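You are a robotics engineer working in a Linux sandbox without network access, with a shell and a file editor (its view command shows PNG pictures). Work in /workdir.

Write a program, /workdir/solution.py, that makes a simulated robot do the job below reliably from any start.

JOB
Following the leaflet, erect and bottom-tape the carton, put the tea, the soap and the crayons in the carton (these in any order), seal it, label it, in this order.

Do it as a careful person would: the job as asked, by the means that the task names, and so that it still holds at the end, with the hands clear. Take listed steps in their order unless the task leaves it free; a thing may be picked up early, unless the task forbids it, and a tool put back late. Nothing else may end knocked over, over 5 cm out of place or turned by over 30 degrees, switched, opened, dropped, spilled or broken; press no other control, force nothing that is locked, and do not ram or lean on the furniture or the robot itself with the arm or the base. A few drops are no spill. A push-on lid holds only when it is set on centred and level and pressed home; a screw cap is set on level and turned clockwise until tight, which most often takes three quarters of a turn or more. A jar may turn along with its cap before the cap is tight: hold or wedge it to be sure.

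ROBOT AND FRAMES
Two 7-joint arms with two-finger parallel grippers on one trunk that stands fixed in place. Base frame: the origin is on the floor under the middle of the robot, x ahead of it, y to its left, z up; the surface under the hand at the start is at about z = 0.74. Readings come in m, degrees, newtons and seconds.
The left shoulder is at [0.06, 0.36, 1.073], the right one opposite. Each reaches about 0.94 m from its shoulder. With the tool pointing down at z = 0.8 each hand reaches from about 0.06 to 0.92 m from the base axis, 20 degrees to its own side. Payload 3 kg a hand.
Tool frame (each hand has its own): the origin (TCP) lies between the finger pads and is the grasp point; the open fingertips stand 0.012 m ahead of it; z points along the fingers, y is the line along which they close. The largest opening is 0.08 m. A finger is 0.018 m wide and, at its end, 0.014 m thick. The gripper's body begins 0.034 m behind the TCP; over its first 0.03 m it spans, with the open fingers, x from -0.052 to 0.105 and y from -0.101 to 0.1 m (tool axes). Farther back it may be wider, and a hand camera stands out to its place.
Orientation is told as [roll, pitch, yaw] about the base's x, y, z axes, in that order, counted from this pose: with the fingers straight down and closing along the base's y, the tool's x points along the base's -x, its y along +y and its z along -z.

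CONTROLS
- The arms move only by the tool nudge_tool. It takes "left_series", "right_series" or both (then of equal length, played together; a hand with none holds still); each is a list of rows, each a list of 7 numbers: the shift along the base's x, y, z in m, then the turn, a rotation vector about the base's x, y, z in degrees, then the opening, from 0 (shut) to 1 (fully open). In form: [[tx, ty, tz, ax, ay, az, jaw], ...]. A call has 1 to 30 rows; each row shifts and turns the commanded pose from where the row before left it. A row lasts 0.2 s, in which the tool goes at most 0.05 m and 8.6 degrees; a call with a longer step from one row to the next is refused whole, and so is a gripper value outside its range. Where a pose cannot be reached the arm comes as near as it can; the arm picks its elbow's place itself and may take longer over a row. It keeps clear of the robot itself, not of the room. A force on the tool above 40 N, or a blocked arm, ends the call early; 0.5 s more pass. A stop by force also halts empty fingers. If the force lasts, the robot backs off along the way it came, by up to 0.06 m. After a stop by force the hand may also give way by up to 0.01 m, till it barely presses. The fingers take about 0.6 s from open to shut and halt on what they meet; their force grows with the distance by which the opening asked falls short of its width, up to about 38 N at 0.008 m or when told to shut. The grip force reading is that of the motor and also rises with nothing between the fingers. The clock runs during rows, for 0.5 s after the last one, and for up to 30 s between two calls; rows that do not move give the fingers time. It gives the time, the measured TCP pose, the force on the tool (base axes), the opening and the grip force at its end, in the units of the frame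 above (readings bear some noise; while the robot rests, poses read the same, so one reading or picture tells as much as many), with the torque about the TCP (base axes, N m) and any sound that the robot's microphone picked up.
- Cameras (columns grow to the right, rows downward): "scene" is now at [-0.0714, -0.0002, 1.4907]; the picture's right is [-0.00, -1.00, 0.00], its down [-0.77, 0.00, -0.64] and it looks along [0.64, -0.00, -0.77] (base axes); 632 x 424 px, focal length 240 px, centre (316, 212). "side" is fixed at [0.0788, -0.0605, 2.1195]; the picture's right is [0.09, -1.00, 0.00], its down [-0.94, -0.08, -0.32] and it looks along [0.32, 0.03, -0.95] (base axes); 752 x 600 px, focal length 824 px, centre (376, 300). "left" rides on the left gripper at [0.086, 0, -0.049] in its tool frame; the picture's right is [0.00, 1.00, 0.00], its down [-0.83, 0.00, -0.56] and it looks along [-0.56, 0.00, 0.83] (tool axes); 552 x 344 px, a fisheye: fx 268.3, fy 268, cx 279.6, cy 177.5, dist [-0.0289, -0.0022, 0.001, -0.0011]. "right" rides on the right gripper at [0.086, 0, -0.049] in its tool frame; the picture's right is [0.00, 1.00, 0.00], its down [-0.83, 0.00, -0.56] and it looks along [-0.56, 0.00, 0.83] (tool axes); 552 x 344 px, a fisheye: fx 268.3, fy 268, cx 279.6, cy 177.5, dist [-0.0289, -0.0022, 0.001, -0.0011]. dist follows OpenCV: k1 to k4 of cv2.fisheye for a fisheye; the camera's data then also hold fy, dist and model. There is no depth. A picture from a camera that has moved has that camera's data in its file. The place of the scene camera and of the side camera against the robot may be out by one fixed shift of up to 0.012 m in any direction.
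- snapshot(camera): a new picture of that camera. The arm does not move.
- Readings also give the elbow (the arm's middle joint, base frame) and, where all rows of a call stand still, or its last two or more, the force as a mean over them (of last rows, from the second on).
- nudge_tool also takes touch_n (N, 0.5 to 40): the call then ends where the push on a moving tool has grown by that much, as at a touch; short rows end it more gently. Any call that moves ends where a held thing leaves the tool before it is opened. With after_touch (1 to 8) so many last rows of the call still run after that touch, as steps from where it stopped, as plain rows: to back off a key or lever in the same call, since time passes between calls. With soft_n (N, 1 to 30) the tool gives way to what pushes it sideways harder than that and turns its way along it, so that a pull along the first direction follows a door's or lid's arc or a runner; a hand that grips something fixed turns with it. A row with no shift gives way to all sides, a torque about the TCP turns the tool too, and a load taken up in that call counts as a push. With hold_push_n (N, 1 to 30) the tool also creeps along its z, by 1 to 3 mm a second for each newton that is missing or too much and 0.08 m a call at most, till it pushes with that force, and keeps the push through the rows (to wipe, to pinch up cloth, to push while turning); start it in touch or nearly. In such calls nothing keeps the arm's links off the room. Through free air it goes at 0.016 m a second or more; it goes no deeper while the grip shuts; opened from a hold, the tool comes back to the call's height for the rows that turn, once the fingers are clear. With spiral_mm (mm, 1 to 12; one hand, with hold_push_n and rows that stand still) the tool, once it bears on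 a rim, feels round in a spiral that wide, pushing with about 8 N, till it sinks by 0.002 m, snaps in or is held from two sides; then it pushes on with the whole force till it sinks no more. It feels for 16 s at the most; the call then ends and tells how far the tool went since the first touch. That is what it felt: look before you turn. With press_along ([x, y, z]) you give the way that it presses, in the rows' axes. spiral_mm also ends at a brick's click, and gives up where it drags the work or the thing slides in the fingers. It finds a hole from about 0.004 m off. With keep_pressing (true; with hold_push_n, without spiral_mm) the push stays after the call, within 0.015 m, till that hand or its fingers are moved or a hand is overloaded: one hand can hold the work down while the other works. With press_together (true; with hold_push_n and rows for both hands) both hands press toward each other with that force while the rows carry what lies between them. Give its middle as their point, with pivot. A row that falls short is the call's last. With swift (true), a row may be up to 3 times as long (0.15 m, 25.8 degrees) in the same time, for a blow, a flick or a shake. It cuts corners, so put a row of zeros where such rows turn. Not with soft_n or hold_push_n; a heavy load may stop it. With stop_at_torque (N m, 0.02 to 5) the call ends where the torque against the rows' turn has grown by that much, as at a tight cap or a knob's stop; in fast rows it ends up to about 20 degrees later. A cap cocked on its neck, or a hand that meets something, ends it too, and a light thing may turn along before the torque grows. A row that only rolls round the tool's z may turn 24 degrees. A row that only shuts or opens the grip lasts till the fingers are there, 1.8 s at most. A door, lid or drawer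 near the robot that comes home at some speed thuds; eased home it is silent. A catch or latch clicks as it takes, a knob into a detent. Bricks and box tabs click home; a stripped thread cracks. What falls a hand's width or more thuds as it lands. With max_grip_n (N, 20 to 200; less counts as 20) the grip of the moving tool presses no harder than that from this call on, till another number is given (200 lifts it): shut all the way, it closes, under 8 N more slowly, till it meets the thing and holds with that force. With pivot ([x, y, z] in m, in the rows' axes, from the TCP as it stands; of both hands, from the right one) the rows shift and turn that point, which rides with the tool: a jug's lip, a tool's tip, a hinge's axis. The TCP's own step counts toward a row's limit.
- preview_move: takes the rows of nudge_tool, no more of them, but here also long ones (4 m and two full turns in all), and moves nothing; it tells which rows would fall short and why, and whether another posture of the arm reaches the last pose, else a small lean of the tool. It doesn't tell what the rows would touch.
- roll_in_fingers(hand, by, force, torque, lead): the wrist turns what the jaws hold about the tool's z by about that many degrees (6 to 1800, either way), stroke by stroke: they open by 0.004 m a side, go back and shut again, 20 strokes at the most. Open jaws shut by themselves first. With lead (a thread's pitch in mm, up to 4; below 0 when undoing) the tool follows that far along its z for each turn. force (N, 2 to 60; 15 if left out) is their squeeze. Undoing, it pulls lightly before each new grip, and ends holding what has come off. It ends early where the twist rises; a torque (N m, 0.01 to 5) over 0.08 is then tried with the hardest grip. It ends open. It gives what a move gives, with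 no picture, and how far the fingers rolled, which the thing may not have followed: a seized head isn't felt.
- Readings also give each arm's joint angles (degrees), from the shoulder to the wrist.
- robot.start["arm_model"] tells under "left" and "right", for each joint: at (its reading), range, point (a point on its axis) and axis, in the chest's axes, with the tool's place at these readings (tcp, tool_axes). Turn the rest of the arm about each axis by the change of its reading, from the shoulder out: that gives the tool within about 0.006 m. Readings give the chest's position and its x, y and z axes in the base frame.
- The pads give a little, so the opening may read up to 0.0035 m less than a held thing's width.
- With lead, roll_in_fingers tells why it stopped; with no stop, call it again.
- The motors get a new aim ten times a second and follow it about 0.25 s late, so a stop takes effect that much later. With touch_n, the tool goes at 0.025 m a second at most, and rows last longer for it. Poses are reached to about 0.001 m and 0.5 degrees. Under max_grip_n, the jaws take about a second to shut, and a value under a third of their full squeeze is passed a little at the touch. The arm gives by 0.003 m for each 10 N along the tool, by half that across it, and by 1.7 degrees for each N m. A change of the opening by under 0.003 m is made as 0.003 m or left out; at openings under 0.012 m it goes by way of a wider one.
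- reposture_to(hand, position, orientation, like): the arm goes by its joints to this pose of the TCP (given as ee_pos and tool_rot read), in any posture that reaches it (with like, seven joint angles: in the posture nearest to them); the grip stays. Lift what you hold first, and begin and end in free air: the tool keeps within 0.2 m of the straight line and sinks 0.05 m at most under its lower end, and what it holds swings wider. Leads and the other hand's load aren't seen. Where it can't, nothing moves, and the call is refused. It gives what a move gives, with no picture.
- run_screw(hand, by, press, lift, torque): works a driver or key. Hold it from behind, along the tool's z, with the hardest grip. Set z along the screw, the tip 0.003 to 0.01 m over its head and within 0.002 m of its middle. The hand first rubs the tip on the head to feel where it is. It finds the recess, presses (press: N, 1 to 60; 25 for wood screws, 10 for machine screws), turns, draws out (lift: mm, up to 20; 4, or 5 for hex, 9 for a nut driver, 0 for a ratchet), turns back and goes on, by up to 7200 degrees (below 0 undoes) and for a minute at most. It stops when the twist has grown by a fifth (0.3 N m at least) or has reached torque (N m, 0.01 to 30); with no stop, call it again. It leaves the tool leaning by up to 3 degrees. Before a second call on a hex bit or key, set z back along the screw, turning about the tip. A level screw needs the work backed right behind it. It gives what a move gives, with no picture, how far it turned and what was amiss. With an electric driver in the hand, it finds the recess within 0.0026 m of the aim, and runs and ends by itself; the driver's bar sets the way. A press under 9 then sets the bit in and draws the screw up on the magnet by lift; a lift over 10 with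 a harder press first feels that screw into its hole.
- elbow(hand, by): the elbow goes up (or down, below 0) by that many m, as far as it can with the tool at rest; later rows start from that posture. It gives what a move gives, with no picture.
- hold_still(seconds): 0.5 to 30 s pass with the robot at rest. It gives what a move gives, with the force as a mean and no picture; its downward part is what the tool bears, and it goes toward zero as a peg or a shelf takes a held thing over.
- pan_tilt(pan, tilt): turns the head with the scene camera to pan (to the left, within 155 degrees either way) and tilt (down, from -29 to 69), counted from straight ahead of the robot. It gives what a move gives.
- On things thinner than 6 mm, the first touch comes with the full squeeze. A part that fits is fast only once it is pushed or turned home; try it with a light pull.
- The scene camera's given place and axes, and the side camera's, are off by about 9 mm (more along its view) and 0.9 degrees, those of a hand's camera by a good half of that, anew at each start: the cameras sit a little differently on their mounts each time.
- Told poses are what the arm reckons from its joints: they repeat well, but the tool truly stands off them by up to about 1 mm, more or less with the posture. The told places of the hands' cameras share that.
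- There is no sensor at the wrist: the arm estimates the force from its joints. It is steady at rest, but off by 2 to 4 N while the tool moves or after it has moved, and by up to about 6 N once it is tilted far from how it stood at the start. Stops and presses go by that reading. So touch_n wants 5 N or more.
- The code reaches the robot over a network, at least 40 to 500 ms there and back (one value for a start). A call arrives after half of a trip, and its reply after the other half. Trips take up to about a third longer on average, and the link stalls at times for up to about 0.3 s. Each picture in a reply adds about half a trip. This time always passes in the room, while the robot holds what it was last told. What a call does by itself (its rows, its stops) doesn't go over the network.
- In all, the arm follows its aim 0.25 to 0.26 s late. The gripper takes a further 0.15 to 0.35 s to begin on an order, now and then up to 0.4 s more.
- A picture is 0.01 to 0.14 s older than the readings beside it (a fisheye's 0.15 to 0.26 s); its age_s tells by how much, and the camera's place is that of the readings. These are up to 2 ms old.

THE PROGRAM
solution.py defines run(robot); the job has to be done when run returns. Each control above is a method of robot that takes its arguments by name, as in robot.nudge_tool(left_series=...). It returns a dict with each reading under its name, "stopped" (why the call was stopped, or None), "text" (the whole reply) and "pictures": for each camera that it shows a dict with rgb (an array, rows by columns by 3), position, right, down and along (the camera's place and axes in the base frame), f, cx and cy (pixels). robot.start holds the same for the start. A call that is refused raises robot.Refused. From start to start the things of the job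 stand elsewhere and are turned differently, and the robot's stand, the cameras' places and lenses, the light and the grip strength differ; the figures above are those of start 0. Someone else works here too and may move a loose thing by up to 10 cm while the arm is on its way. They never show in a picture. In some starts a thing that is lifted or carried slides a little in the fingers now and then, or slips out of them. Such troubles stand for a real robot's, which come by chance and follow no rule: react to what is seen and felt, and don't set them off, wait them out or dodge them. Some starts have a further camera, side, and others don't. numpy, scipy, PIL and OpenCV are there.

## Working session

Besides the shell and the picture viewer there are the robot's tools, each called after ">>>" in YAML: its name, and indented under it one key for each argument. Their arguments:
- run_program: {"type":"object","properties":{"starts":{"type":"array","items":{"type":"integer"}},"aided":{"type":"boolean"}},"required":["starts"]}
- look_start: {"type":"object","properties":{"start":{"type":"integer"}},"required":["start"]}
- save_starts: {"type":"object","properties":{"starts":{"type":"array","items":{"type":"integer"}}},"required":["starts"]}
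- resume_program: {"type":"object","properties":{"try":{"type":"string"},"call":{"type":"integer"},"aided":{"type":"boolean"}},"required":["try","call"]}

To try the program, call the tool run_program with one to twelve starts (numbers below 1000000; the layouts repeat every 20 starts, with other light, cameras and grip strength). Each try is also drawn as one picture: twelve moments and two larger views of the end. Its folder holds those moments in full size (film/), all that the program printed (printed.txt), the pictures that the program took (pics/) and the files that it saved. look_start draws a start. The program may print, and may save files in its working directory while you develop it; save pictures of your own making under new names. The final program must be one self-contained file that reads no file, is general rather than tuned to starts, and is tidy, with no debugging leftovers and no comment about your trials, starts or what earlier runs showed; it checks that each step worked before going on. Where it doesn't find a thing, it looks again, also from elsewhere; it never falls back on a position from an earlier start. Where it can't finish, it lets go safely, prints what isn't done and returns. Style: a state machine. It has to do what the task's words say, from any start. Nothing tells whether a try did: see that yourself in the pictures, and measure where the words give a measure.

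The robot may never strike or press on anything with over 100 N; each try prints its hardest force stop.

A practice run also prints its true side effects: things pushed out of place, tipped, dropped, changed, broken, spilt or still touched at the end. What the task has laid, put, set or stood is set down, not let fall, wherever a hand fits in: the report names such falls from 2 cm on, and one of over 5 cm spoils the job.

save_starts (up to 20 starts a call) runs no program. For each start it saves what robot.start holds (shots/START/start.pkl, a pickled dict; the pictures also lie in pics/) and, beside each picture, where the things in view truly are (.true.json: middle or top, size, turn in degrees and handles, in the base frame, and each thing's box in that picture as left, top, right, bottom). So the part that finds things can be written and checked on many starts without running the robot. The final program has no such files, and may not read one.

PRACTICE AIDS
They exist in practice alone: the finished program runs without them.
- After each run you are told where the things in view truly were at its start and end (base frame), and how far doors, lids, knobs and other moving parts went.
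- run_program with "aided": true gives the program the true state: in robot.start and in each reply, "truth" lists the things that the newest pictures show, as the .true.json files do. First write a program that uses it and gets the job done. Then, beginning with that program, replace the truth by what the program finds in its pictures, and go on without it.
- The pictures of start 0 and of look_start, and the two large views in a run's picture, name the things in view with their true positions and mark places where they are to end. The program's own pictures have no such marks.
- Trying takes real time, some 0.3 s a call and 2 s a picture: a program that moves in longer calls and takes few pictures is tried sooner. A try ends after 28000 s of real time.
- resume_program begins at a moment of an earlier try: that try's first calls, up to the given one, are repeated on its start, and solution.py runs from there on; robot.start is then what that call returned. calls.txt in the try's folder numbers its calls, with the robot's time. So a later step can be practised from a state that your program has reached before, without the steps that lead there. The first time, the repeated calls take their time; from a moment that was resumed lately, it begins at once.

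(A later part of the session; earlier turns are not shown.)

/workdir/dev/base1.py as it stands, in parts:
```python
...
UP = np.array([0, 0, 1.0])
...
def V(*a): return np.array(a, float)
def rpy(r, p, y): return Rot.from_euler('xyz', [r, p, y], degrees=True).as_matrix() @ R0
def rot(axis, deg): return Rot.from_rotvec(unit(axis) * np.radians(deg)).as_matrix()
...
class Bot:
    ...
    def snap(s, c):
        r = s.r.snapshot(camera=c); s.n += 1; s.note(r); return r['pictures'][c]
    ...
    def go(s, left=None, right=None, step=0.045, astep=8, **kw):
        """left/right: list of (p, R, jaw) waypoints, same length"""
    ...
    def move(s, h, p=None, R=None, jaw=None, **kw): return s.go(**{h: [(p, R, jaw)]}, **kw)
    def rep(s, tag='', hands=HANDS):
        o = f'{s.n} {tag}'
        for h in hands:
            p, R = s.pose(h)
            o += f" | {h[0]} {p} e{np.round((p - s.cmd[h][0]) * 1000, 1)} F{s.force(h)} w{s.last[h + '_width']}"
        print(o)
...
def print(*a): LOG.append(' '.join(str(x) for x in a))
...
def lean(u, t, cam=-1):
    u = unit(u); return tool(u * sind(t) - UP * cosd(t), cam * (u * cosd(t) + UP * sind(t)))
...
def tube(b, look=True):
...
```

```bash
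cd /workdir/dev; for f in e25 e26 e27 e28 e29 e30; do echo "#### $f"; cat $f.py; done; cat ../L ../M ../S
```

```text
#### e25
def main(b):
    c = V(0.547, 0.09, 0.74); A = rot(UP, 3.1) @ X; N = np.cross(UP, A)
    b.cmd['right'] = (b.cmd['right'][0] - UP * 0.0054, b.cmd['right'][1])
    b.move('right', b.cmd['right'][0] - UP * 0.007)
    Q = lambda x, z, a=125: gunP(c + x * A + z * UP, a, -A)
    b.move('left', *Q(-0.125, 0.125)); b.rep(); print(b.last['left_joint angles'])
    for x in (0.114, 0.11, 0.106, 0.102):
        b.move('left', *Q(-x, 0.125), step=0.003); b.rep(x)
    for x, z in ((0.102, 0.14), (0.102, 0.155), (0.104, 0.167), (0.11, 0.176), (0.108, 0.186), (0.1, 0.191), (0.092, 0.189), (0.088, 0.182)):
        b.move('left', *Q(-x, z, np.interp(z, (0.14, 0.19), (125, 105)) if x > 0.1 else 105), step=0.005); b.rep((x, z))
    for x in (-0.07, -0.04):
        b.move('left', *Q(x, 0.182, 105), step=0.005); b.rep(x)
    tube(b); print(b.T['red tape gun'])
    p = b.cmd['right'][0]
    b.go(right=[(p + UP * 0.06,), (c - 0.25 * N + 0.3 * UP + 0.05 * A, None, 1.0), (None, rpy(0, 0, 90))]); b.rep()
    b.move('right', *look_pose(c - 0.15 * N - 0.18 * A + 0.26 * UP, c - 0.08 * A + 0.16 * UP, UP)); b.snap('right'); tube(b)
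#### e26
def main(b):
    c = V(0.547, 0.09, 0.74); A = rot(UP, 3.1) @ X; N = np.cross(UP, A)
    b.cmd['left'] = (b.cmd['left'][0] - V(0.001, -0.001, 0.0029), b.cmd['left'][1])
    Q = lambda x, z, a: gunP(c + x * A + z * UP, a, -A)
    RH = lean(N, 20); P = lambda z: at(c - 0.06 * A - 0.045 * N + z * UP, RH, (0.008, 0, 0.012))
    b.go(right=[(c - 0.25 * N + 0.27 * UP - 0.05 * A, RH, 0.3)])
    for x, a in ((0.0, 90), (0.05, 70), (0.092, 55)):
        b.go(left=[Q(x - 0.02, 0.182, a + 8), Q(x, 0.182, a)], step=0.008); b.rep(x, ['left'])
    b.go(right=[P(0.22), P(0.19)]); b.move('right', *P(0.166), step=0.005); b.rep(); b.snap('right'); tube(b)
    for x, z in ((0.1, 0.186), (0.109, 0.185), (0.113, 0.176), (0.111, 0.168), (0.103, 0.164), (0.103, 0.145), (0.103, 0.125)):
        b.move('left', *Q(x, z, np.interp(z, (0.17, 0.186), (25, 50))), step=0.005); b.rep((x, z))
    print(b.last['left_joint angles']); tube(b)
    b.move('left', *Q(0.12, 0.125, 25), step=0.005); b.rep()
    b.move('left', *Q(0.15, 0.13, 35), step=0.005); b.rep()
    b.go(right=[P(0.22), (c - 0.2 * N + 0.26 * UP,), look_pose(c - 0.17 * N + 0.19 * A + 0.26 * UP, c + 0.1 * A + 0.16 * UP, UP) + (1,)]); b.snap('right'); tube(b)
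#### e27
def main(b):
    c = V(0.547, 0.09, 0.74); A = rot(UP, 3.1) @ X; N = np.cross(UP, A)
    Q = lambda x, z, a: gunP(c + x * A + z * UP, a, -A)
    for x, z in ((0.125, 0.18), (0.125, 0.16), (0.111, 0.16), (0.111, 0.145), (0.111, 0.125)):
        b.move('left', *Q(x, z, 34), step=0.005); b.rep((x, z))
    print(b.last['left_joint angles']); tube(b); print(b.T['red tape gun'])
    for x, a in ((0.111, 40), (0.111, 46), (0.113, 52), (0.116, 58), (0.119, 64), (0.122, 70)):
        b.move('left', *Q(x, 0.125, a), step=0.005); b.rep(a)
    b.move('left', *Q(0.15, 0.125, 70), step=0.005); b.rep()
    b.go(right=[(b.cmd['right'][0] + UP * 0.04,), (c - 0.2 * N + 0.26 * UP,), look_pose(c - 0.17 * N + 0.19 * A + 0.24 * UP, c + 0.11 * A + 0.15 * UP, UP) + (1,)]); b.snap('right'); tube(b)
    b.move('left', *Q(0.15, 0.22, 70), step=0.01); b.rep(); b.snap('right')
#### e28
def main(b):
    g = V(0.634, 0.454, 0.769); G = rot(UP, 10); grip = V(-0.035, -0.016, -0.003); R = G @ R0
    b.move('right', V(0.6, -0.15, 1.05))
    b.go(left=[(V(0.6, 0.4, 1.15),), (V(0.55, 0.42, 1.05), rpy(0, 0, -60)), (g + G @ grip + UP * 0.1, R)], right=[(None, rpy(0, 0, 90)), (None, rpy(0, 0, 0)), (None,)])
    b.move('left', g + G @ grip + UP * 0.001, step=0.015); b.rep(); b.move('left', jaw=0.7); b.move('left', g + UP * 0.25)
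    c, xc, th = tube(b); A = -xc; N = np.cross(UP, A); print(b.T['red tape gun'])
    b.move('right', *look_pose(c - 0.12 * A + 0.36 * UP, c - 0.02 * A + 0.17 * UP, A)); b.snap('right')
    f = V(0.64, -0.24, 0.815)
    b.move('right', *look_pose(f + V(-0.09, 0, 0.12), f, X)); b.snap('right')
    b.move('right', *look_pose(f + V(-0.03, -0.13, 0.045), f + V(0, 0, -0.01), UP)); b.snap('right')
    b.move('right', V(0.55, -0.15, 1.0))
    def F(s, k, d, dz=None):
        Q = rot(N, 180 * k); l = 20 * np.cos(np.pi * k)
        z = 0.1 * abs(sind(180 * k)) + (0.1 if k < 0.5 else 0.0755) * abs(cosd(180 * k)) + 0.025 * sind(180 * k) ** 2 + (0.008 if dz is None else dz)
        R = Q @ lean(-s * N, 90 - l)
        return c + z * UP + s * N * (0.0735 + d + 0.008 * abs(sind(l))) - R @ V(0, 0, 0.012), R, 1.0
    b.go(left=[F(1, 0, 0.06, 0.15), F(1, 0, 0.025, 0)], right=[F(-1, 0, 0.06, 0.15), F(-1, 0, 0.025, 0)])
    b.go(left=[F(1, 0, -0.005, 0)], right=[F(-1, 0, -0.005, 0)], step=0.005); b.rep(); tube(b)
    for k0 in (0, 0.25, 0.5, 0.75):
        K = np.linspace(k0, k0 + 0.25, 8)
        b.go(left=[F(1, k, -0.005) for k in K], right=[F(-1, k, -0.005) for k in K]); b.rep(k0); tube(b, 0); print(b.last['left_joint angles'], b.last['right_joint angles'])
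    b.go(left=[F(1, 1, -0.005, 0)], right=[F(-1, 1, -0.005, 0)], step=0.004); b.rep()
    b.go(left=[F(1, 1, 0.03, 0), F(1, 1, 0.08, 0.2)], right=[F(-1, 1, 0.03, 0), F(-1, 1, 0.08, 0.2)], step=0.02); tube(b)
#### e29
def main(b):
    lab = V(0.665, -0.24, 0.815); a = X; n = Y
    u = unit(a + n); R = tool(u * cosd(30) - UP * sind(30), np.cross(UP, u)); p = lab - 0.046 * a - 0.023 * n
    yup = R[:, 1] * np.sign(R[2, 1])
    def show(t): b.snap('right'); b.rep(t, ['right']); w = b.T['return waybill']; print('    ', w['centre'], w['yaw'], w['tilt'], w['foot_top_z'], w['size'])
    b.go(right=[(V(0.55, -0.3, 1.0), rpy(0, 0, -45), 0.35), (p - 0.05 * u + 0.12 * UP, R)]); print(b.last['right_joint angles'])
    b.move('right', p - 0.04 * u + 0.004 * UP); show('pre')
    b.move('right', p + 0.004 * UP, step=0.01); show('in')
    b.move('right', p + 0.016 * UP, step=0.004); show('lift')
    b.move('right', jaw=0.0); show('shut')
    b.move('right', p + 0.03 * UP, step=0.004); show('up')
    b.move('right', p + 0.045 * UP - 0.02 * a, step=0.004); show('up')
    b.move('right', p + 0.1 * UP - 0.04 * a, step=0.01); show('up')
    b.snap('scene'); b.snap('side')
#### e30
def main(b):
    c, A, th = tube(b); N = np.cross(UP, A); H = 0.103
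    def Sp(s, a, r=0.05):
        return at(c + s * N * (0.07 + r * sind(a)) + UP * (H + r * cosd(a)), lean(-s * N, np.interp(a, (0, 60), (20, 0))), (0.008 * np.clip((90 - a) / 10, -1, 1), 0, 0.012)) + (0.0,)
    up = lambda w, d: (w[0] + UP * d,) + w[1:]
    b.go(left=[(None, rpy(0, 0, 0)), up(Sp(1, -20), 0.08), Sp(1, -20)], right=[(None, rpy(0, 0, 0)), up(Sp(-1, -20), 0.08), Sp(-1, -20)])
    As = np.linspace(0, 115, 14); rr = lambda a: np.interp(a, (80, 100), (0.058, 0.044))
    b.go(left=[Sp(1, a, rr(a)) for a in As], right=[Sp(-1, a, rr(a)) for a in As]); b.rep(); b.call('hold_still', seconds=4); tube(b, 0)
    b.go(left=[Sp(1, a) for a in (90, 60, 30)] + [up(Sp(1, 30), 0.08), (V(0.55, 0.4, 1.05),)], right=[Sp(-1, a) for a in (90, 60, 30)] + [up(Sp(-1, 30), 0.1)] * 2)
    c, A, th = tube(b); cy = np.degrees(np.arctan2(A[1], A[0]))
    for name, p, yaw, h, py, x, off, tilt in (('tea', V(0.734, -0.096, 0.74), 19 + 90, 0.06, 180, -0.04, 0.014, 0), ('soap', V(0.515, -0.2, 0.74), 0, 0.034, 0, 0.018, 0.026, 22), ('crayons', V(0.497, -0.355, 0.74), 52, 0.028, 0, 0.035, 0.005, 0)):
        u = rot(UP, yaw) @ X; R = lean(u, -tilt); g = p - off * u + UP * (h - 0.001)
        b.go(right=[(g * V(1, 1, 0) + UP * 1.0, R, 1.0), (g + UP * 0.03,), (g,)]); b.move('right', jaw=0.0); b.rep(name, ['right'])
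        q = c + x * A + UP * 0.071
        b.go(right=[(g * V(1, 1, 0) + UP * 1.0,), (q * V(1, 1, 0) + UP * 1.0, rpy(0, 0, cy + py)), (q + UP * 0.03,)]); b.rep(name, ['right'])
        b.move('right', q - UP * 0.003, step=0.006); b.rep(name, ['right']); b.snap('right'); print(b.T[name]); tube(b, 0)
        b.move('right', jaw=0.8); b.move('right', q * V(1, 1, 0) + UP * 1.0); b.snap('right'); print(b.T.get(name)); c, A, th = tube(b, 0)
#!/bin/bash
d=$(ls -d /workdir/runs/* | sort -V | tail -1); echo $d; cat $(find $d -name log.txt)
d=$(ls -d /workdir/runs/* | tail -1); python3 /workdir/dev/mont.py ${1:-3} ${2:-0.8} $(ls $d/pics/*${3}*.png | grep -v /000_)
python3 - "$@" <<'PY'
import sys,glob; sys.path.insert(0,'/workdir/dev')
from cam import *
d=sorted(glob.glob('/workdir/runs/*'))[-1]; ims=[]
for f in sorted(glob.glob(d+'/pics/*_scene.png'))[-int(sys.argv[1]):]:
    im=cv2.resize(load(f)['rgb'][80:240,150:360],None,fx=2,fy=2,interpolation=cv2.INTER_CUBIC); cv2.putText(im,f[-13:-10],(3,15),0,0.5,(255,255,0)); ims.append(im)
show(ims,min(4,len(ims)))
PY
```

```bash
cd /workdir/dev; cat > e31.py <<'EOF'
def main(b):
    c, A, th = tube(b); N = np.cross(UP, A); H = 0.103
    cy = np.degrees(np.arctan2(A[1], A[0]))
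    b.go(right=[(None, rpy(0, 0, 90)), (None, rpy(0, 0, 0))])
    for name, p, yaw, h, py, x, off, tilt in (('soap', V(0.515, -0.2, 0.74), 0, 0.034, 0, 0.018, 0.026, 22), ('crayons', V(0.497, -0.355, 0.74), 52, 0.028, 0, 0.035, 0.005, 0)):
        u = rot(UP, yaw) @ X; R = lean(u, -tilt); g = p - off * u + UP * (h - 0.001)
        b.go(right=[(g * V(1, 1, 0) + UP * 1.0, R, 1.0), (g + UP * 0.03,), (g,)]); b.move('right', jaw=0.0); b.rep(name, ['right'])
        q = c + x * A + UP * 0.071
        b.go(right=[(g * V(1, 1, 0) + UP * 1.0,), (q * V(1, 1, 0) + UP * 1.0, rpy(0, 0, cy + py)), (q + UP * 0.03,)]); b.rep(name, ['right'])
        b.move('right', q - UP * 0.003, step=0.006); b.rep(name, ['right']); b.snap('right'); print(b.T[name]); tube(b, 0)
        b.move('right', jaw=0.8); b.move('right', q * V(1, 1, 0) + UP * 1.0); b.snap('right'); print(b.T.get(name)); c, A, th = tube(b, 0)
    tube(b)
EOF
cat base1.py e31.py > ../solution.py
```

```text
(no output)
```

>>> resume_program:
  try: "042_start10"
  call: 205
  aided: true

```text
start 10: the program ran to its end; ended at 388 s after 21 calls; force stops 0; side effects: soap was let fall 5 cm into its place; picture: runs/043_start10/film.png
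truly, at the start (base frame, m): tea middle [0.734, -0.096, 0.77], turned 19.0 degrees; carton inside top [0.594, 0.245, 0.813], turned -88.0 degrees; soap middle [0.515, -0.2, 0.757], turned -90.0 degrees; crayons middle [0.497, -0.355, 0.754], turned -38.0 degrees; return waybill middle [0.665, -0.24, 0.815], turned -90.0 degrees; carton left bottom flap middle [0.555, 0.274, 0.748], turned to 0.0 degrees (shut 90.0, open 0.0); carton front bottom flap middle [0.552, 0.244, 0.742], turned to 0.0 degrees (shut 90.0, open 0.0); carton left wall middle [0.637, 0.277, 0.748], turned to 2.0 degrees (shut 90.0, open 0.0); carton back bottom flap middle [0.557, 0.104, 0.751], turned to 0.0 degrees (shut 90.0, open 0.0); label feeder middle [0.691, -0.24, 0.777], turned -90.0 degrees; carton right bottom flap middle [0.562, 0.074, 0.744], turned to -0.0 degrees (shut 90.0, open 0.0); red tape gun middle [0.634, 0.454, 0.769], turned 10.0 degrees; carton back wall middle [0.644, 0.107, 0.751], turned to 178.0 degrees (shut 90.0, open 0.0); carton left top flap middle [0.72, 0.28, 0.748], turned to 0.0 degrees (shut 90.0, open 0.0); carton front top flap middle [0.725, 0.25, 0.742], turned to 0.0 degrees (shut 90.0, open 0.0); carton right wall middle [0.645, 0.077, 0.744], turned to 2.0 degrees (shut 90.0, open 0.0)
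truly, at the end (base frame, m): carton middle [0.534, 0.162, 0.792], turned 6.0 degrees; tea middle [0.49, 0.086, 0.777], turned 96.0 degrees; carton inside top [0.542, 0.091, 0.748], turned 6.0 degrees; crayons middle [0.586, 0.096, 0.795], turned -84.0 degrees; return waybill middle [0.665, -0.24, 0.815], turned -90.0 degrees; carton right top flap middle [0.645, 0.101, 0.875], turned to 0.3 degrees (shut 90.0, open 0.0); carton back top flap middle [0.556, -0.013, 0.857], turned to -66.6 degrees (shut 90.0, open 0.0); carton front top flap middle [0.531, 0.195, 0.857], turned to -66.6 degrees (shut 90.0, open 0.0); carton left top flap middle [0.442, 0.08, 0.875], turned to -1.1 degrees (shut 90.0, open 0.0); carton right wall middle [0.645, 0.101, 0.792], turned to 88.4 degrees (shut 90.0, open 0.0); carton back wall middle [0.553, 0.02, 0.792], turned to 91.6 degrees (shut 90.0, open 0.0); carton left wall middle [0.442, 0.08, 0.792], turned to 88.4 degrees (shut 90.0, open 0.0); carton right bottom flap middle [0.61, 0.097, 0.745], turned to 89.8 degrees (shut 90.0, open 0.0); carton back bottom flap middle [0.549, 0.055, 0.742], turned to 90.0 degrees (shut 90.0, open 0.0); carton front bottom flap middle [0.538, 0.127, 0.742], turned to 90.1 degrees (shut 90.0, open 0.0); carton left bottom flap middle [0.478, 0.085, 0.745], turned to 89.8 degrees (shut 90.0, open 0.0)
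truly, parts that move: carton left bottom flap turns from 90 (shut) to 0 (open) degrees: 0 at the start, 0 to 89.9 on the way, 89.8 at the end; carton front bottom flap turns from 90 (shut) to 0 (open) degrees: 0 at the start, 0 to 90.2 on the way, 90.1 at the end; carton left wall turns from 90 (shut) to 0 (open) degrees: 2 at the start, 2 to 88.4 on the way, 88.4 at the end; carton back bottom flap turns from 90 (shut) to 0 (open) degrees: 0 at the start, 0 to 90.2 on the way, 90 at the end; carton right bottom flap turns from 90 (shut) to 0 (open) degrees: -0 at the start, -0 to 89.9 on the way, 89.8 at the end; carton back wall turns from 90 (shut) to 0 (open) degrees: 178 at the start, 91.6 to 178 on the way, 91.6 at the end; carton left top flap turns from 90 (shut) to 0 (open) degrees: 0 at the start, -1.1 to 0 on the way, -1.1 at the end; carton front top flap turns from 90 (shut) to 0 (open) degrees: 0 at the start, -115.5 to 0.7 on the way, -66.6 at the end
```

```bash
cd /workdir; bash L; bash M 3 0.7
```

```text
/workdir/runs/043_start10
   tube [0.5436 0.0898 0.792 ] yaw 5.9 th 88.4  bb=90 fb=90 lb=90 bt=-67 ft=-67
5 soap | r [ 0.4893 -0.1997  0.7729] e[ 0.3  0.3 -0.1] F[ 0.4 -0.8  3.2] w0.0518
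6 soap | r [0.5618 0.0932 0.8412] e[0.3 1.5 0.2] F[-0.7  0.3 -0.2] w0.0518
7 soap | r [0.5626 0.0935 0.8131] e[1.1 1.8 5.1] F[ 0.7  1.2 10.8] w0.0518
{'name': 'soap', 'centre': [0.593, 0.097, 0.808], 'size': [0.052, 0.085, 0.034], 'yaw': -84.0, 'tilt': 22, 'foot_top_z': [0.776, 0.84]}
   tube [0.5436 0.0901 0.792 ] yaw 5.9 th 88.4  bb=90 fb=90 lb=90 rb=90 bt=-83 ft=-81
{'name': 'soap', 'centre': [0.6, 0.098, 0.764], 'size': [0.052, 0.085, 0.034], 'yaw': -83.0, 'tilt': 0, 'foot_top_z': [0.747, 0.781]}
   tube [0.5436 0.0901 0.792 ] yaw 5.9 th 88.4  bb=90 fb=90 lb=90 rb=90 bt=-67 ft=-67
13 crayons | r [ 0.4945 -0.3584  0.7663] e[ 0.6  0.5 -0.7] F[0.6 0.2 2.6] w0.0469
14 crayons | r [0.5798 0.0957 0.8407] e[ 1.4  2.  -0.3] F[-2.1  1.2  1.6] w0.0469
15 crayons | r [0.5803 0.0958 0.8126] e[1.9 2.1 4.6] F[-0.6  1.  10.6] w0.0469
{'name': 'crayons', 'centre': [0.585, 0.096, 0.8], 'size': [0.048, 0.1, 0.028], 'yaw': -84.0, 'tilt': 0, 'foot_top_z': [0.786, 0.814]}
   tube [0.5436 0.0901 0.792 ] yaw 5.9 th 88.4  bb=90 fb=90 lb=90 rb=90 bt=-83 ft=-83
{'name': 'crayons', 'centre': [0.586, 0.096, 0.795], 'size': [0.048, 0.1, 0.028], 'yaw': -84.0, 'tilt': 0, 'foot_top_z': [0.781, 0.809]}
   tube [0.5436 0.0901 0.792 ] yaw 5.9 th 88.4  bb=90 fb=90 lb=90 rb=90 bt=-67 ft=-67
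   tube [0.5436 0.0901 0.792 ] yaw 5.9 th 88.4  bb=90 fb=90 lb=90 rb=90 bt=-67 ft=-67
```

View /tmp/a.png

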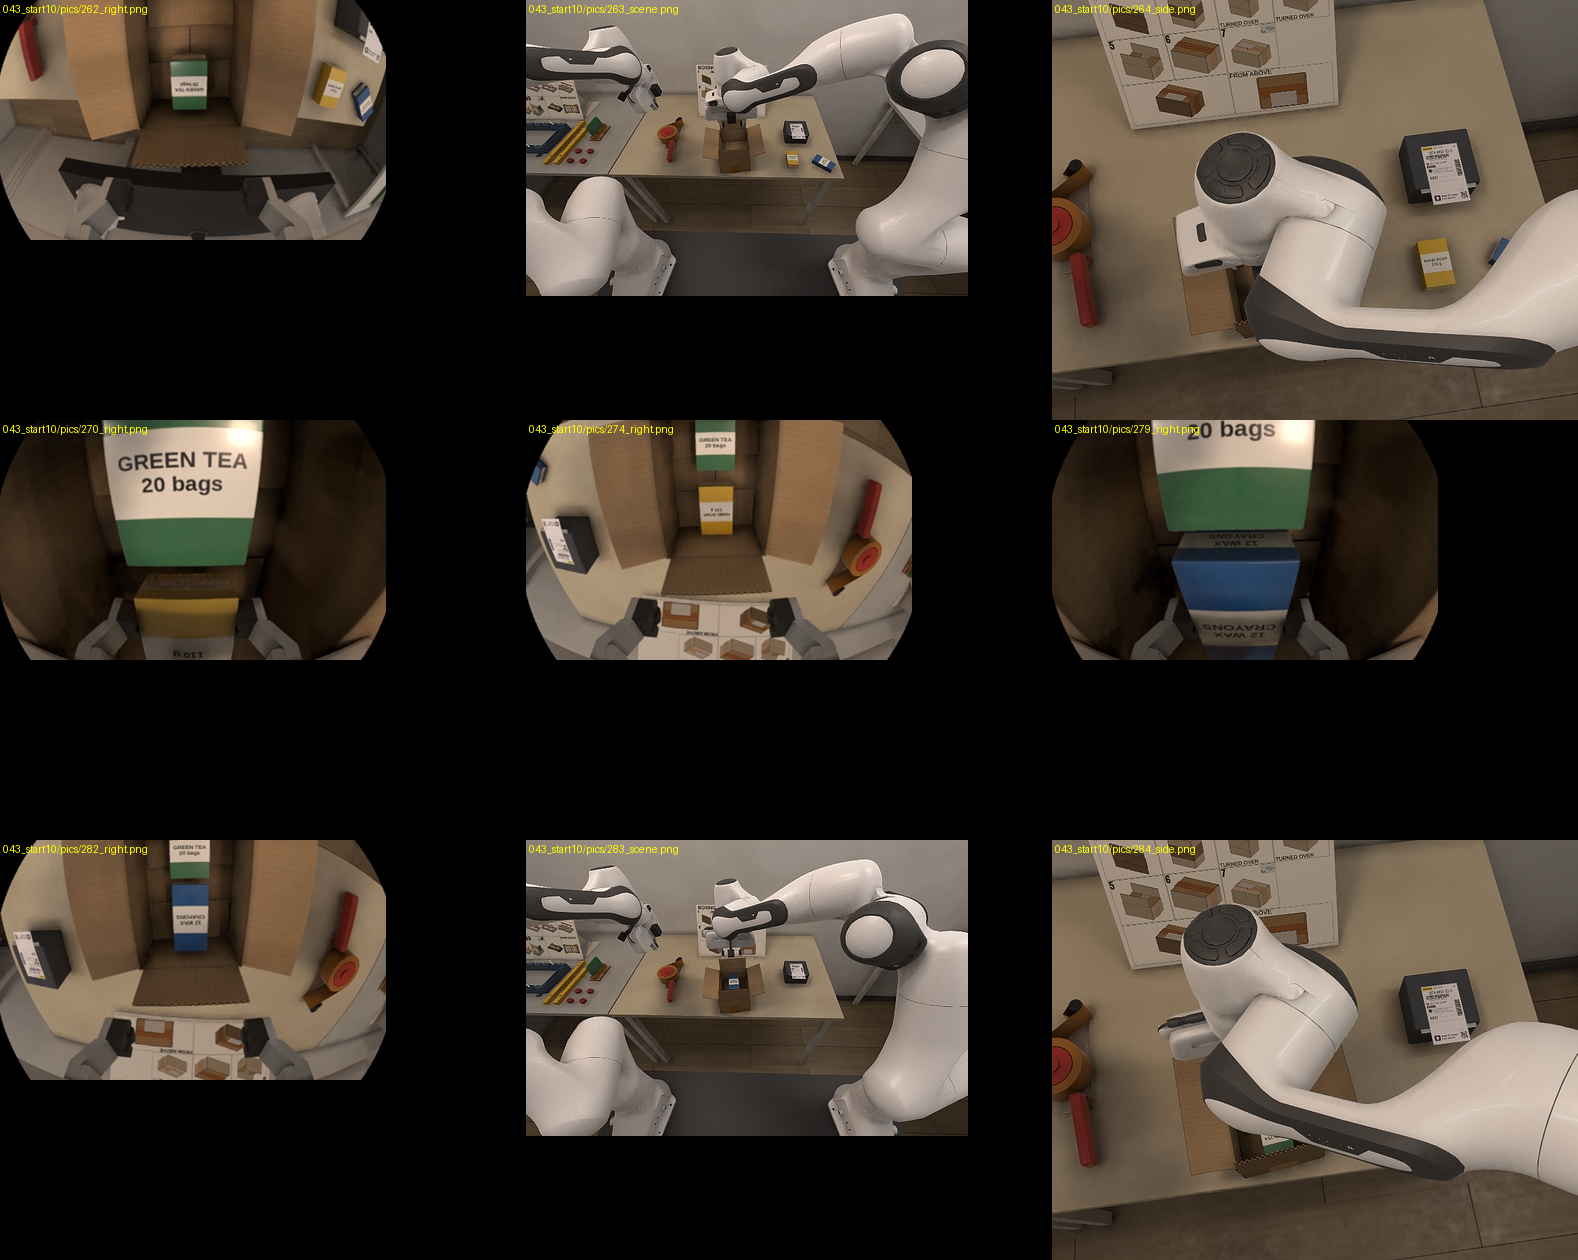

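```bash
cd /workdir/dev; tail -2 ../runs/043_start10/calls.txt; cat base1.py e29.py > ../solution.py
```

```text
225 387.4 s snapshot
226 387.5 s snapshot
```

>>> resume_program:
  try: "043_start10"
  call: 224
  aided: true

```text
start 10: the program ran to its end; ended at 403 s after 17 calls; force stops 0; side effects: return label is still touched; soap was let fall 5 cm into its place; picture: runs/044_start10/film.png
truly, at the start (base frame, m): tea middle [0.734, -0.096, 0.77], turned 19.0 degrees; carton inside top [0.594, 0.245, 0.813], turned -88.0 degrees; soap middle [0.515, -0.2, 0.757], turned -90.0 degrees; crayons middle [0.497, -0.355, 0.754], turned -38.0 degrees; return waybill middle [0.665, -0.24, 0.815], turned -90.0 degrees; carton left bottom flap middle [0.555, 0.274, 0.748], turned to 0.0 degrees (shut 90.0, open 0.0); carton front bottom flap middle [0.552, 0.244, 0.742], turned to 0.0 degrees (shut 90.0, open 0.0); carton left wall middle [0.637, 0.277, 0.748], turned to 2.0 degrees (shut 90.0, open 0.0); carton back bottom flap middle [0.557, 0.104, 0.751], turned to 0.0 degrees (shut 90.0, open 0.0); label feeder middle [0.691, -0.24, 0.777], turned -90.0 degrees; carton right bottom flap middle [0.562, 0.074, 0.744], turned to -0.0 degrees (shut 90.0, open 0.0); red tape gun middle [0.634, 0.454, 0.769], turned 10.0 degrees; carton back wall middle [0.644, 0.107, 0.751], turned to 178.0 degrees (shut 90.0, open 0.0); carton left top flap middle [0.72, 0.28, 0.748], turned to 0.0 degrees (shut 90.0, open 0.0); carton front top flap middle [0.725, 0.25, 0.742], turned to 0.0 degrees (shut 90.0, open 0.0); carton right wall middle [0.645, 0.077, 0.744], turned to 2.0 degrees (shut 90.0, open 0.0)
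truly, at the end (base frame, m): carton middle [0.534, 0.162, 0.792], turned 6.0 degrees; tea middle [0.49, 0.086, 0.777], turned 96.0 degrees; carton inside top [0.542, 0.091, 0.748], turned 6.0 degrees; soap middle [0.6, 0.098, 0.764], turned -83.0 degrees; crayons middle [0.586, 0.096, 0.795], turned -84.0 degrees; return waybill middle [0.617, -0.243, 0.88], turned -82.0 degrees; label feeder middle [0.691, -0.24, 0.777], turned -90.0 degrees; carton back top flap middle [0.556, -0.013, 0.857], turned to -66.6 degrees (shut 90.0, open 0.0); carton front top flap middle [0.531, 0.195, 0.857], turned to -66.6 degrees (shut 90.0, open 0.0); red tape gun middle [0.633, 0.454, 0.769], turned 10.0 degrees; carton back wall middle [0.553, 0.02, 0.792], turned to 91.6 degrees (shut 90.0, open 0.0); carton right top flap middle [0.645, 0.101, 0.875], turned to 0.3 degrees (shut 90.0, open 0.0); carton back bottom flap middle [0.549, 0.055, 0.742], turned to 90.0 degrees (shut 90.0, open 0.0); carton left top flap middle [0.442, 0.08, 0.875], turned to -1.1 degrees (shut 90.0, open 0.0); carton left wall middle [0.442, 0.08, 0.792], turned to 88.4 degrees (shut 90.0, open 0.0); carton right wall middle [0.645, 0.101, 0.792], turned to 88.4 degrees (shut 90.0, open 0.0)
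truly, parts that move: carton left bottom flap turns from 90 (shut) to 0 (open) degrees: 0 at the start, 0 to 89.8 on the way, 89.8 at the end; carton front bottom flap turns from 90 (shut) to 0 (open) degrees: 0 at the start, 0 to 90.2 on the way, 90.1 at the end; carton left wall turns from 90 (shut) to 0 (open) degrees: 2 at the start, 2 to 88.4 on the way, 88.4 at the end; carton back bottom flap turns from 90 (shut) to 0 (open) degrees: 0 at the start, 0 to 90.1 on the way, 90 at the end; carton right bottom flap turns from 90 (shut) to 0 (open) degrees: -0 at the start, -0 to 89.8 on the way, 89.8 at the end; carton back wall turns from 90 (shut) to 0 (open) degrees: 178 at the start, 91.6 to 178 on the way, 91.6 at the end; carton left top flap turns from 90 (shut) to 0 (open) degrees: 0 at the start, -1.1 to 0 on the way, -1.1 at the end; carton front top flap turns from 90 (shut) to 0 (open) degrees: 0 at the start, -83.4 to 0 on the way, -66.6 at the end
```

```bash
cd /workdir; bash L; bash M 3 0.7
```

```text
/workdir/runs/044_start10
[-1.1, 5.3, 0.6, 142.3, 112.4, 41.7, -55.4]
3 pre | r [ 0.5921 -0.2906  0.8198] e[1.4 0.7 0.8] F[-0.6 -2.2  4.5] w0.0277
     [0.665, -0.24, 0.815] -90.0 0 [0.814, 0.816] [0.066, 0.113, 0.0]
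5 in | r [ 0.6197 -0.2623  0.819 ] e[0.7 0.7 0. ] F[-2.  -2.1  3.5] w0.0277
     [0.665, -0.24, 0.815] -90.0 0 [0.814, 0.816] [0.066, 0.113, 0.0]
7 lift | r [ 0.6194 -0.2627  0.8311] e[0.4 0.3 0.1] F[-1.6 -1.5  1.6] w0.0277
     [0.665, -0.24, 0.819] -90.0 0 [0.815, 0.823] [0.066, 0.113, 0.0]
9 shut | r [ 0.6196 -0.2628  0.8311] e[0.6 0.2 0.1] F[-1.5 -1.9  1.7] w0.0003
     [0.666, -0.24, 0.826] -90.0 1 [0.815, 0.837] [0.066, 0.113, 0.0]
11 up | r [ 0.6193 -0.2619  0.8451] e[0.3 1.1 0.1] F[-1. -2.  2.] w0.0003
     [0.664, -0.235, 0.833] -83.0 18 [0.815, 0.851] [0.066, 0.113, 0.0]
13 up | r [ 0.5989 -0.2628  0.8595] e[-0.1  0.2 -0.5] F[ 2.5 -2.7  2.4] w0.0003
     [0.643, -0.238, 0.84] -83.0 25 [0.815, 0.865] [0.066, 0.113, 0.0]
15 up | r [ 0.5796 -0.2627  0.9145] e[ 0.6  0.3 -0.5] F[ 1.8 -0.6  1.3] w0.0003
     [0.617, -0.243, 0.88] -81.0 41 [0.84, 0.921] [0.066, 0.113, 0.0]
```

View /tmp/a.png

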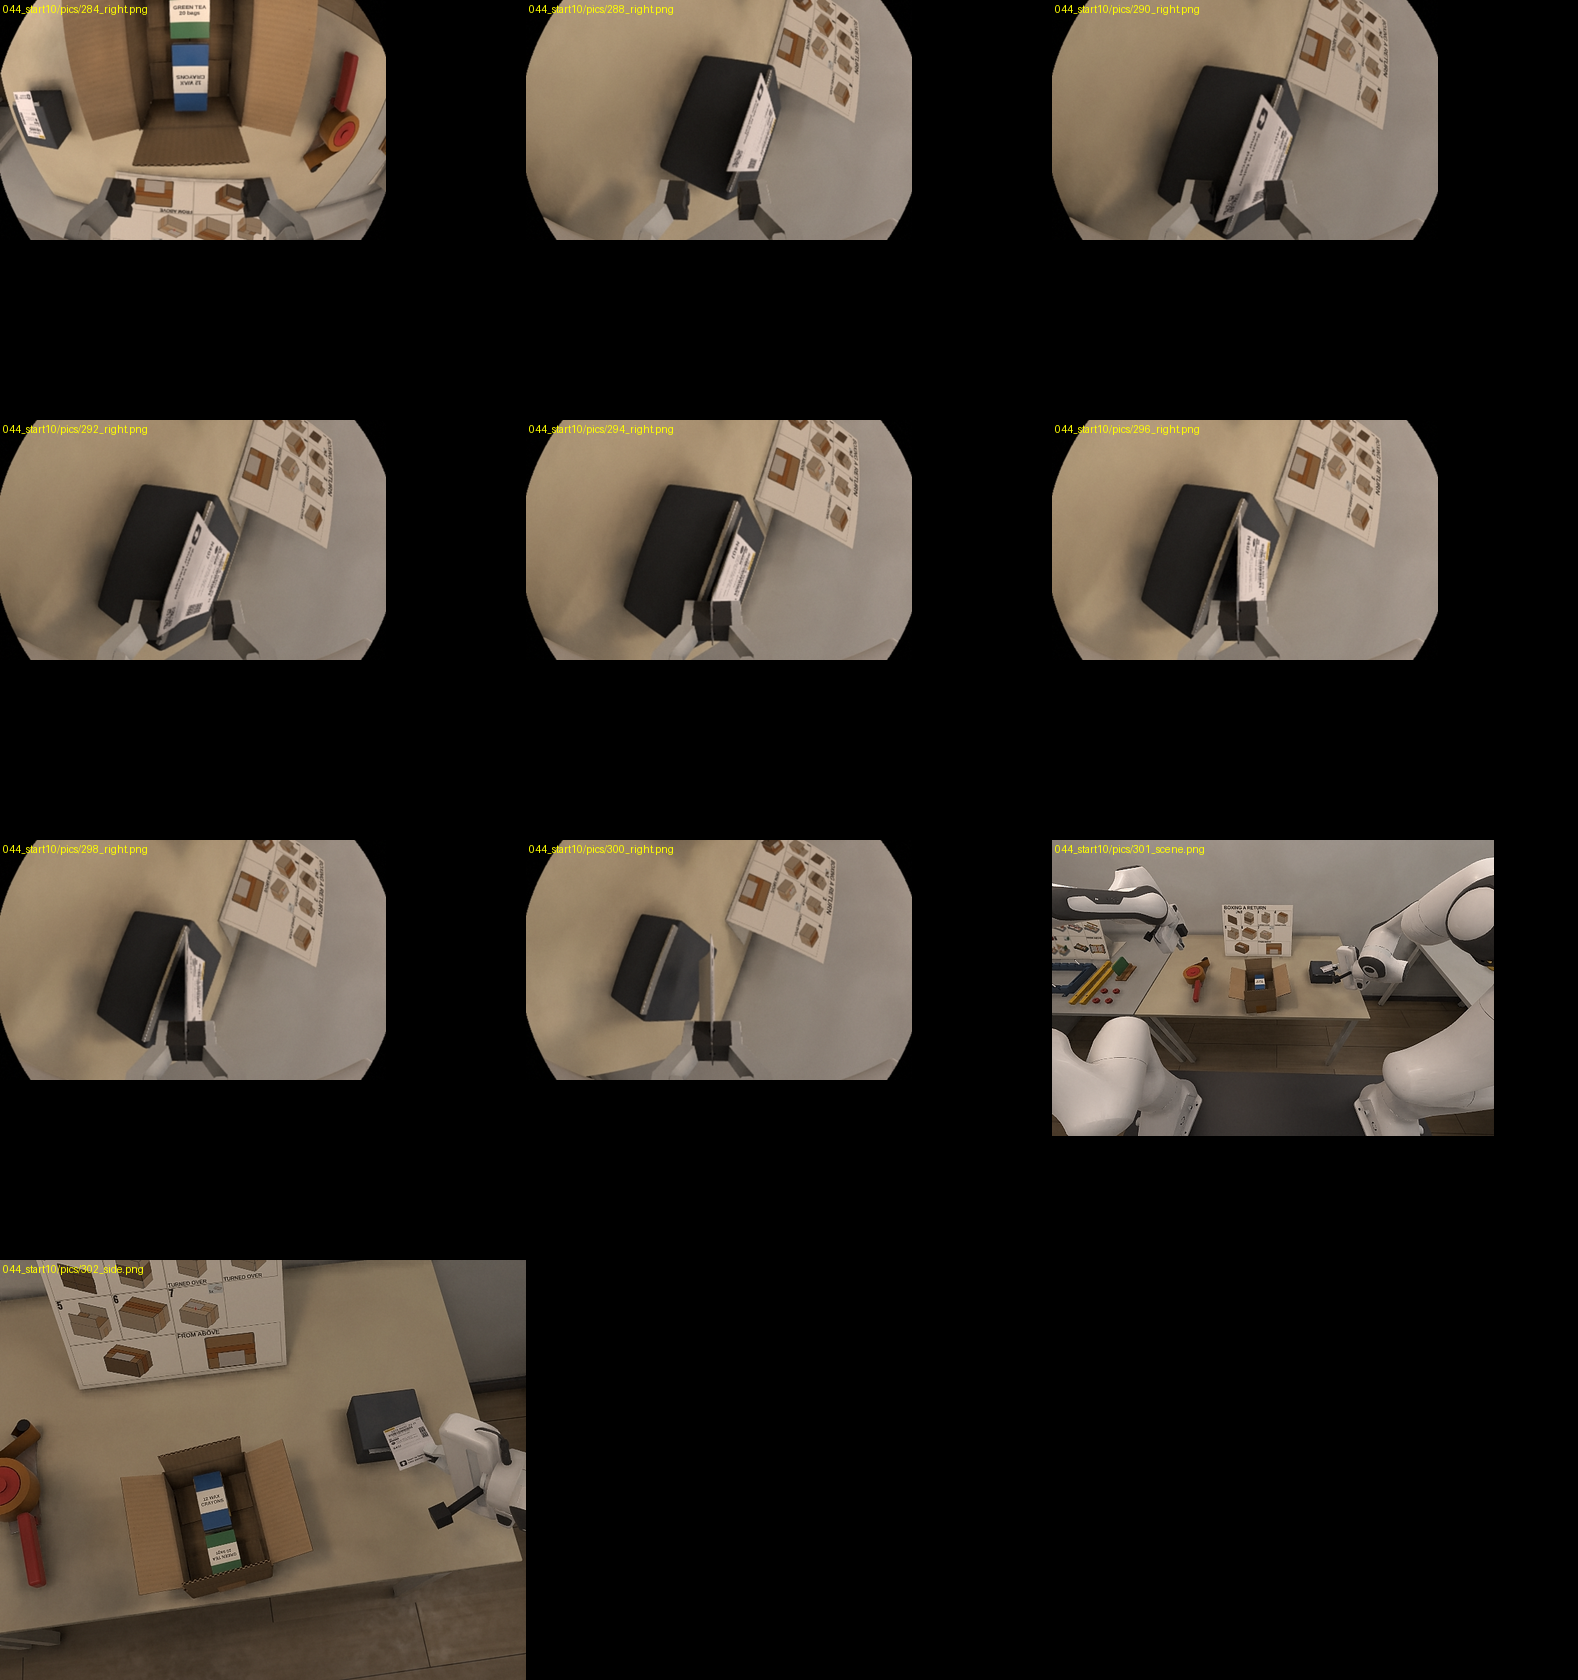

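```bash
cd /workdir/dev; cat lay.py truth.py cam.py dry.py; python3 lay.py; ls /tmp/*.png
```

```text
from cam import *
import glob
ims=[]
for i in range(20):
    p=load(f'../shots/{i}/pics/000_scene'); T={}
    for f in glob.glob(f'../shots/{i}/pics/*.true.json'):
        for t in json.load(open(f))['things']: T[t['name']]=t
    res=0.004
    im=ortho(p,[0,0,0.74],[0,-1,0],[1,0,0],(-0.75,0.55),(0.2,1.05),res,0).copy()
    px=lambda q:(int((0.75-q[1])/res),int((1.05-q[0])/res))
    def box(c,yaw,x0,x1,y0,y1,col):
        a=np.radians(yaw); ex=np.array([np.cos(a),np.sin(a)]); ey=np.array([-ex[1],ex[0]])
        cv2.polylines(im,[np.array([px(np.array(c[:2])+x*ex+y*ey) for x,y in ((x0,y0),(x1,y0),(x1,y1),(x0,y1))])],True,col,1)
    for n,t in T.items():
        if 'size' in t and 'centre' in t and n!='carton': s=t['size']; box(t['centre'],t['yaw'],-s[0]/2,s[0]/2,-s[1]/2,s[1]/2,(255,0,0))
    if 'carton inside' in T: t=T['carton inside']; box(t['top'],t['yaw'],-0.1,0.24,-0.077,0.165,(0,0,255))
    for x in (0.4,0.6,0.8):
        for y in (-0.4,-0.2,0,0.2,0.4,0.6): cv2.circle(im,px((x,y)),2 if y==0 else 1,(0,0,0),-1)
    cv2.putText(im,str(i),(3,205),0,0.6,(255,255,0),2)
    ims.append(im)
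show(ims,5)
import json, glob, pickle, numpy as np
def things(i):
    T = {}
    for f in glob.glob(f'/workdir/shots/{i}/pics/*.true.json'):
        for t in json.load(open(f))['things']: T[t['name']] = t
    return T
def start(i): return pickle.load(open(f'/workdir/shots/{i}/start.pkl', 'rb'))
import numpy as np, cv2, json
from PIL import Image
def load(f):
    f=f.replace('.png','')
    p=json.load(open(f+'.json')); p={k:(np.array(v) if isinstance(v,list) else v) for k,v in p.items()}
    p['rgb']=np.array(Image.open(f+'.png').convert('RGB')); return p
def project(p,X):
    d=np.asarray(X,float)-p['position']; x,y,z=d@p['right'],d@p['down'],d@p['along']
    if p.get('model')=='fisheye':
        r=np.hypot(x,y)+1e-12; t=np.arctan2(r,z); k=p['dist']; td=t*(1+k[0]*t**2+k[1]*t**4+k[2]*t**6+k[3]*t**8)
        return np.stack([p['cx']+p['f']*td*x/r,p['cy']+p['fy']*td*y/r],-1)
    return np.stack([p['cx']+p['f']*x/z,p['cy']+p.get('fy',p['f'])*y/z],-1)
def ray(p,uv):
    uv=np.asarray(uv,float); x=(uv[...,0]-p['cx'])/p['f']; y=(uv[...,1]-p['cy'])/p.get('fy',p['f'])
    if p.get('model')=='fisheye':
        td=np.hypot(x,y)+1e-12; t=td.copy(); k=p['dist']
        for _ in range(10): t=td/(1+k[0]*t**2+k[1]*t**4+k[2]*t**6+k[3]*t**8)
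        v=np.stack([np.sin(t)*x/td,np.sin(t)*y/td,np.cos(t)],-1)
    else: v=np.stack([x,y,np.ones_like(x)],-1); v/=np.linalg.norm(v,axis=-1,keepdims=True)
    return v@np.stack([p['right'],p['down'],p['along']])
def ortho(p,o,ex,ey,xr,yr,res,grid=0.01):
    xs=np.arange(*xr,res); ys=np.arange(yr[1],yr[0],-res)
    X=np.array(o)+xs[None,:,None]*np.array(ex)+ys[:,None,None]*np.array(ey)
    uv=project(p,X).astype(np.float32); im=cv2.remap(p['rgb'],uv[...,0],uv[...,1],cv2.INTER_CUBIC)
    im=(255*(im/255.)**0.6).astype(np.uint8)
    if grid:
        for gx in np.arange(np.ceil(xr[0]/grid),xr[1]/grid):
            cv2.putText(im,str(int(round(gx*grid*100))),(int((gx*grid-xr[0])/res)-5,10),0,0.35,(255,255,0))
            for gy in np.arange(np.ceil(yr[0]/grid),yr[1]/grid):
                cv2.circle(im,(int((gx*grid-xr[0])/res),int((yr[1]-gy*grid)/res)),1,(0,255,255),-1)
        for gy in np.arange(np.ceil(yr[0]/grid),yr[1]/grid): cv2.putText(im,str(int(round(gy*grid*100))),(0,int((yr[1]-gy*grid)/res)+4),0,0.35,(255,255,0))
    return im
def tri(obs):
    A=np.zeros((3,3)); b=np.zeros(3)
    for p,uv in obs:
        d=ray(p,uv); M=np.eye(3)-np.outer(d,d); A+=M; b+=M@p['position']
    return np.linalg.solve(A,b)
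def show(ims,cols=1):
    w=max(i.shape[1] for i in ims); h=max(i.shape[0] for i in ims)
    W=np.zeros((h*((len(ims)+cols-1)//cols),w*cols,3),np.uint8)
    for k,i in enumerate(ims): W[(k//cols)*h:(k//cols)*h+i.shape[0],(k%cols)*w:(k%cols)*w+i.shape[1]]=i if i.ndim==3 else i[...,None]
    Image.fromarray(W).save('/tmp/a.png')
def crop(p,u,v,r,s):
    im=p['rgb'][max(0,v-r):v+r,max(0,u-r):u+r]; im=(255*(im/255.)**0.5).astype(np.uint8)
    return cv2.resize(im,None,fx=s,fy=s,interpolation=cv2.INTER_CUBIC)
"""kinematic dry run: dry.py start"""
import sys, pickle, json, glob, numpy as np, os
from kin import *
R0 = np.diag([-1.0, 1.0, -1.0])
class Fake:
    class Refused(Exception): pass
    def __init__(s, i):
        s.start = pickle.load(open(f'/workdir/shots/{i}/start.pkl', 'rb')); T = {}
        for f in glob.glob(f'/workdir/shots/{i}/pics/*.true.json'):
            for t in json.load(open(f))['things']: T[t['name']] = t
        s.start['truth'] = list(T.values()); s.H = ('left', 'right'); s.n = 0
        s.k = {h: Kin(s.start, h) for h in s.H}; s.q = {h: s.k[h].q0.copy() for h in s.H}
        s.c = {h: s.k[h].fk(s.q[h])[:2] for h in s.H}; s.w = {h: 0.08 for h in s.H}
    def reply(s):
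        r = dict(s.start); r['text'] = 'time'
        for h in s.H:
            p, R = s.k[h].fk(s.q[h])[:2]; r[h + '_ee_pos'] = list(p); r[h + '_tool_rot'] = list(Rot.from_matrix(R @ R0).as_euler('xyz', degrees=True))
            r[h + '_joint angles'] = list(s.q[h]); r[h + '_width'] = s.w[h]
        return r
    def snapshot(s, camera): s.n += 1; return s.start
    def hold_still(s, seconds): s.n += 1; return s.reply()
    def nudge_tool(s, **kw):
        s.n += 1; rows = {h: kw[h + '_series'] for h in s.H if h + '_series' in kw}; g = 1; z = 1; err = 0; m = 999
        for i in range(len(next(iter(rows.values())))):
            for h in rows:
                r = np.array(rows[h][i]); s.c[h] = s.c[h][0] + r[:3], Rot.from_rotvec(r[3:6], degrees=True).as_matrix() @ s.c[h][1]; s.w[h] = 0.08 * r[6]
                s.q[h], e = s.k[h].ik(s.q[h], *s.c[h]); err = max(err, e); m = min(m, np.abs(s.q[h][:, None] - s.k[h].lim).min())
            S = [s.k[h].spheres(s.q[h], s.w[h]) for h in s.H]; g = min(g, gap(*S)); z = min(z, *[(a[:, 2] - a[:, 3])[a[:, 3] > 0.0115].min() - 0.74 for a in S])
        if g < 0.015 or z < 0.02 or err > 0.001 or m < 5 or '-v' in sys.argv:
            sys.stdout.write(f'call {s.n}: gap {g:.3f} table {z:.3f} err {err:.3f} lim {m:.0f} ' + ' '.join(str(np.round(s.q[h]).astype(int)) for h in rows) + '\n')
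        return s.reply()
if __name__ == '__main__':
    G = {}; exec(compile(open('/workdir/solution.py').read(), 'solution.py', 'exec'), G); os.chdir('/tmp'); G['run'](Fake(int(sys.argv[1])))
    t = open('/tmp/log.txt').read()
    if 'Traceback' in t: print(t[t.index('Traceback'):])
/tmp/a.png
```

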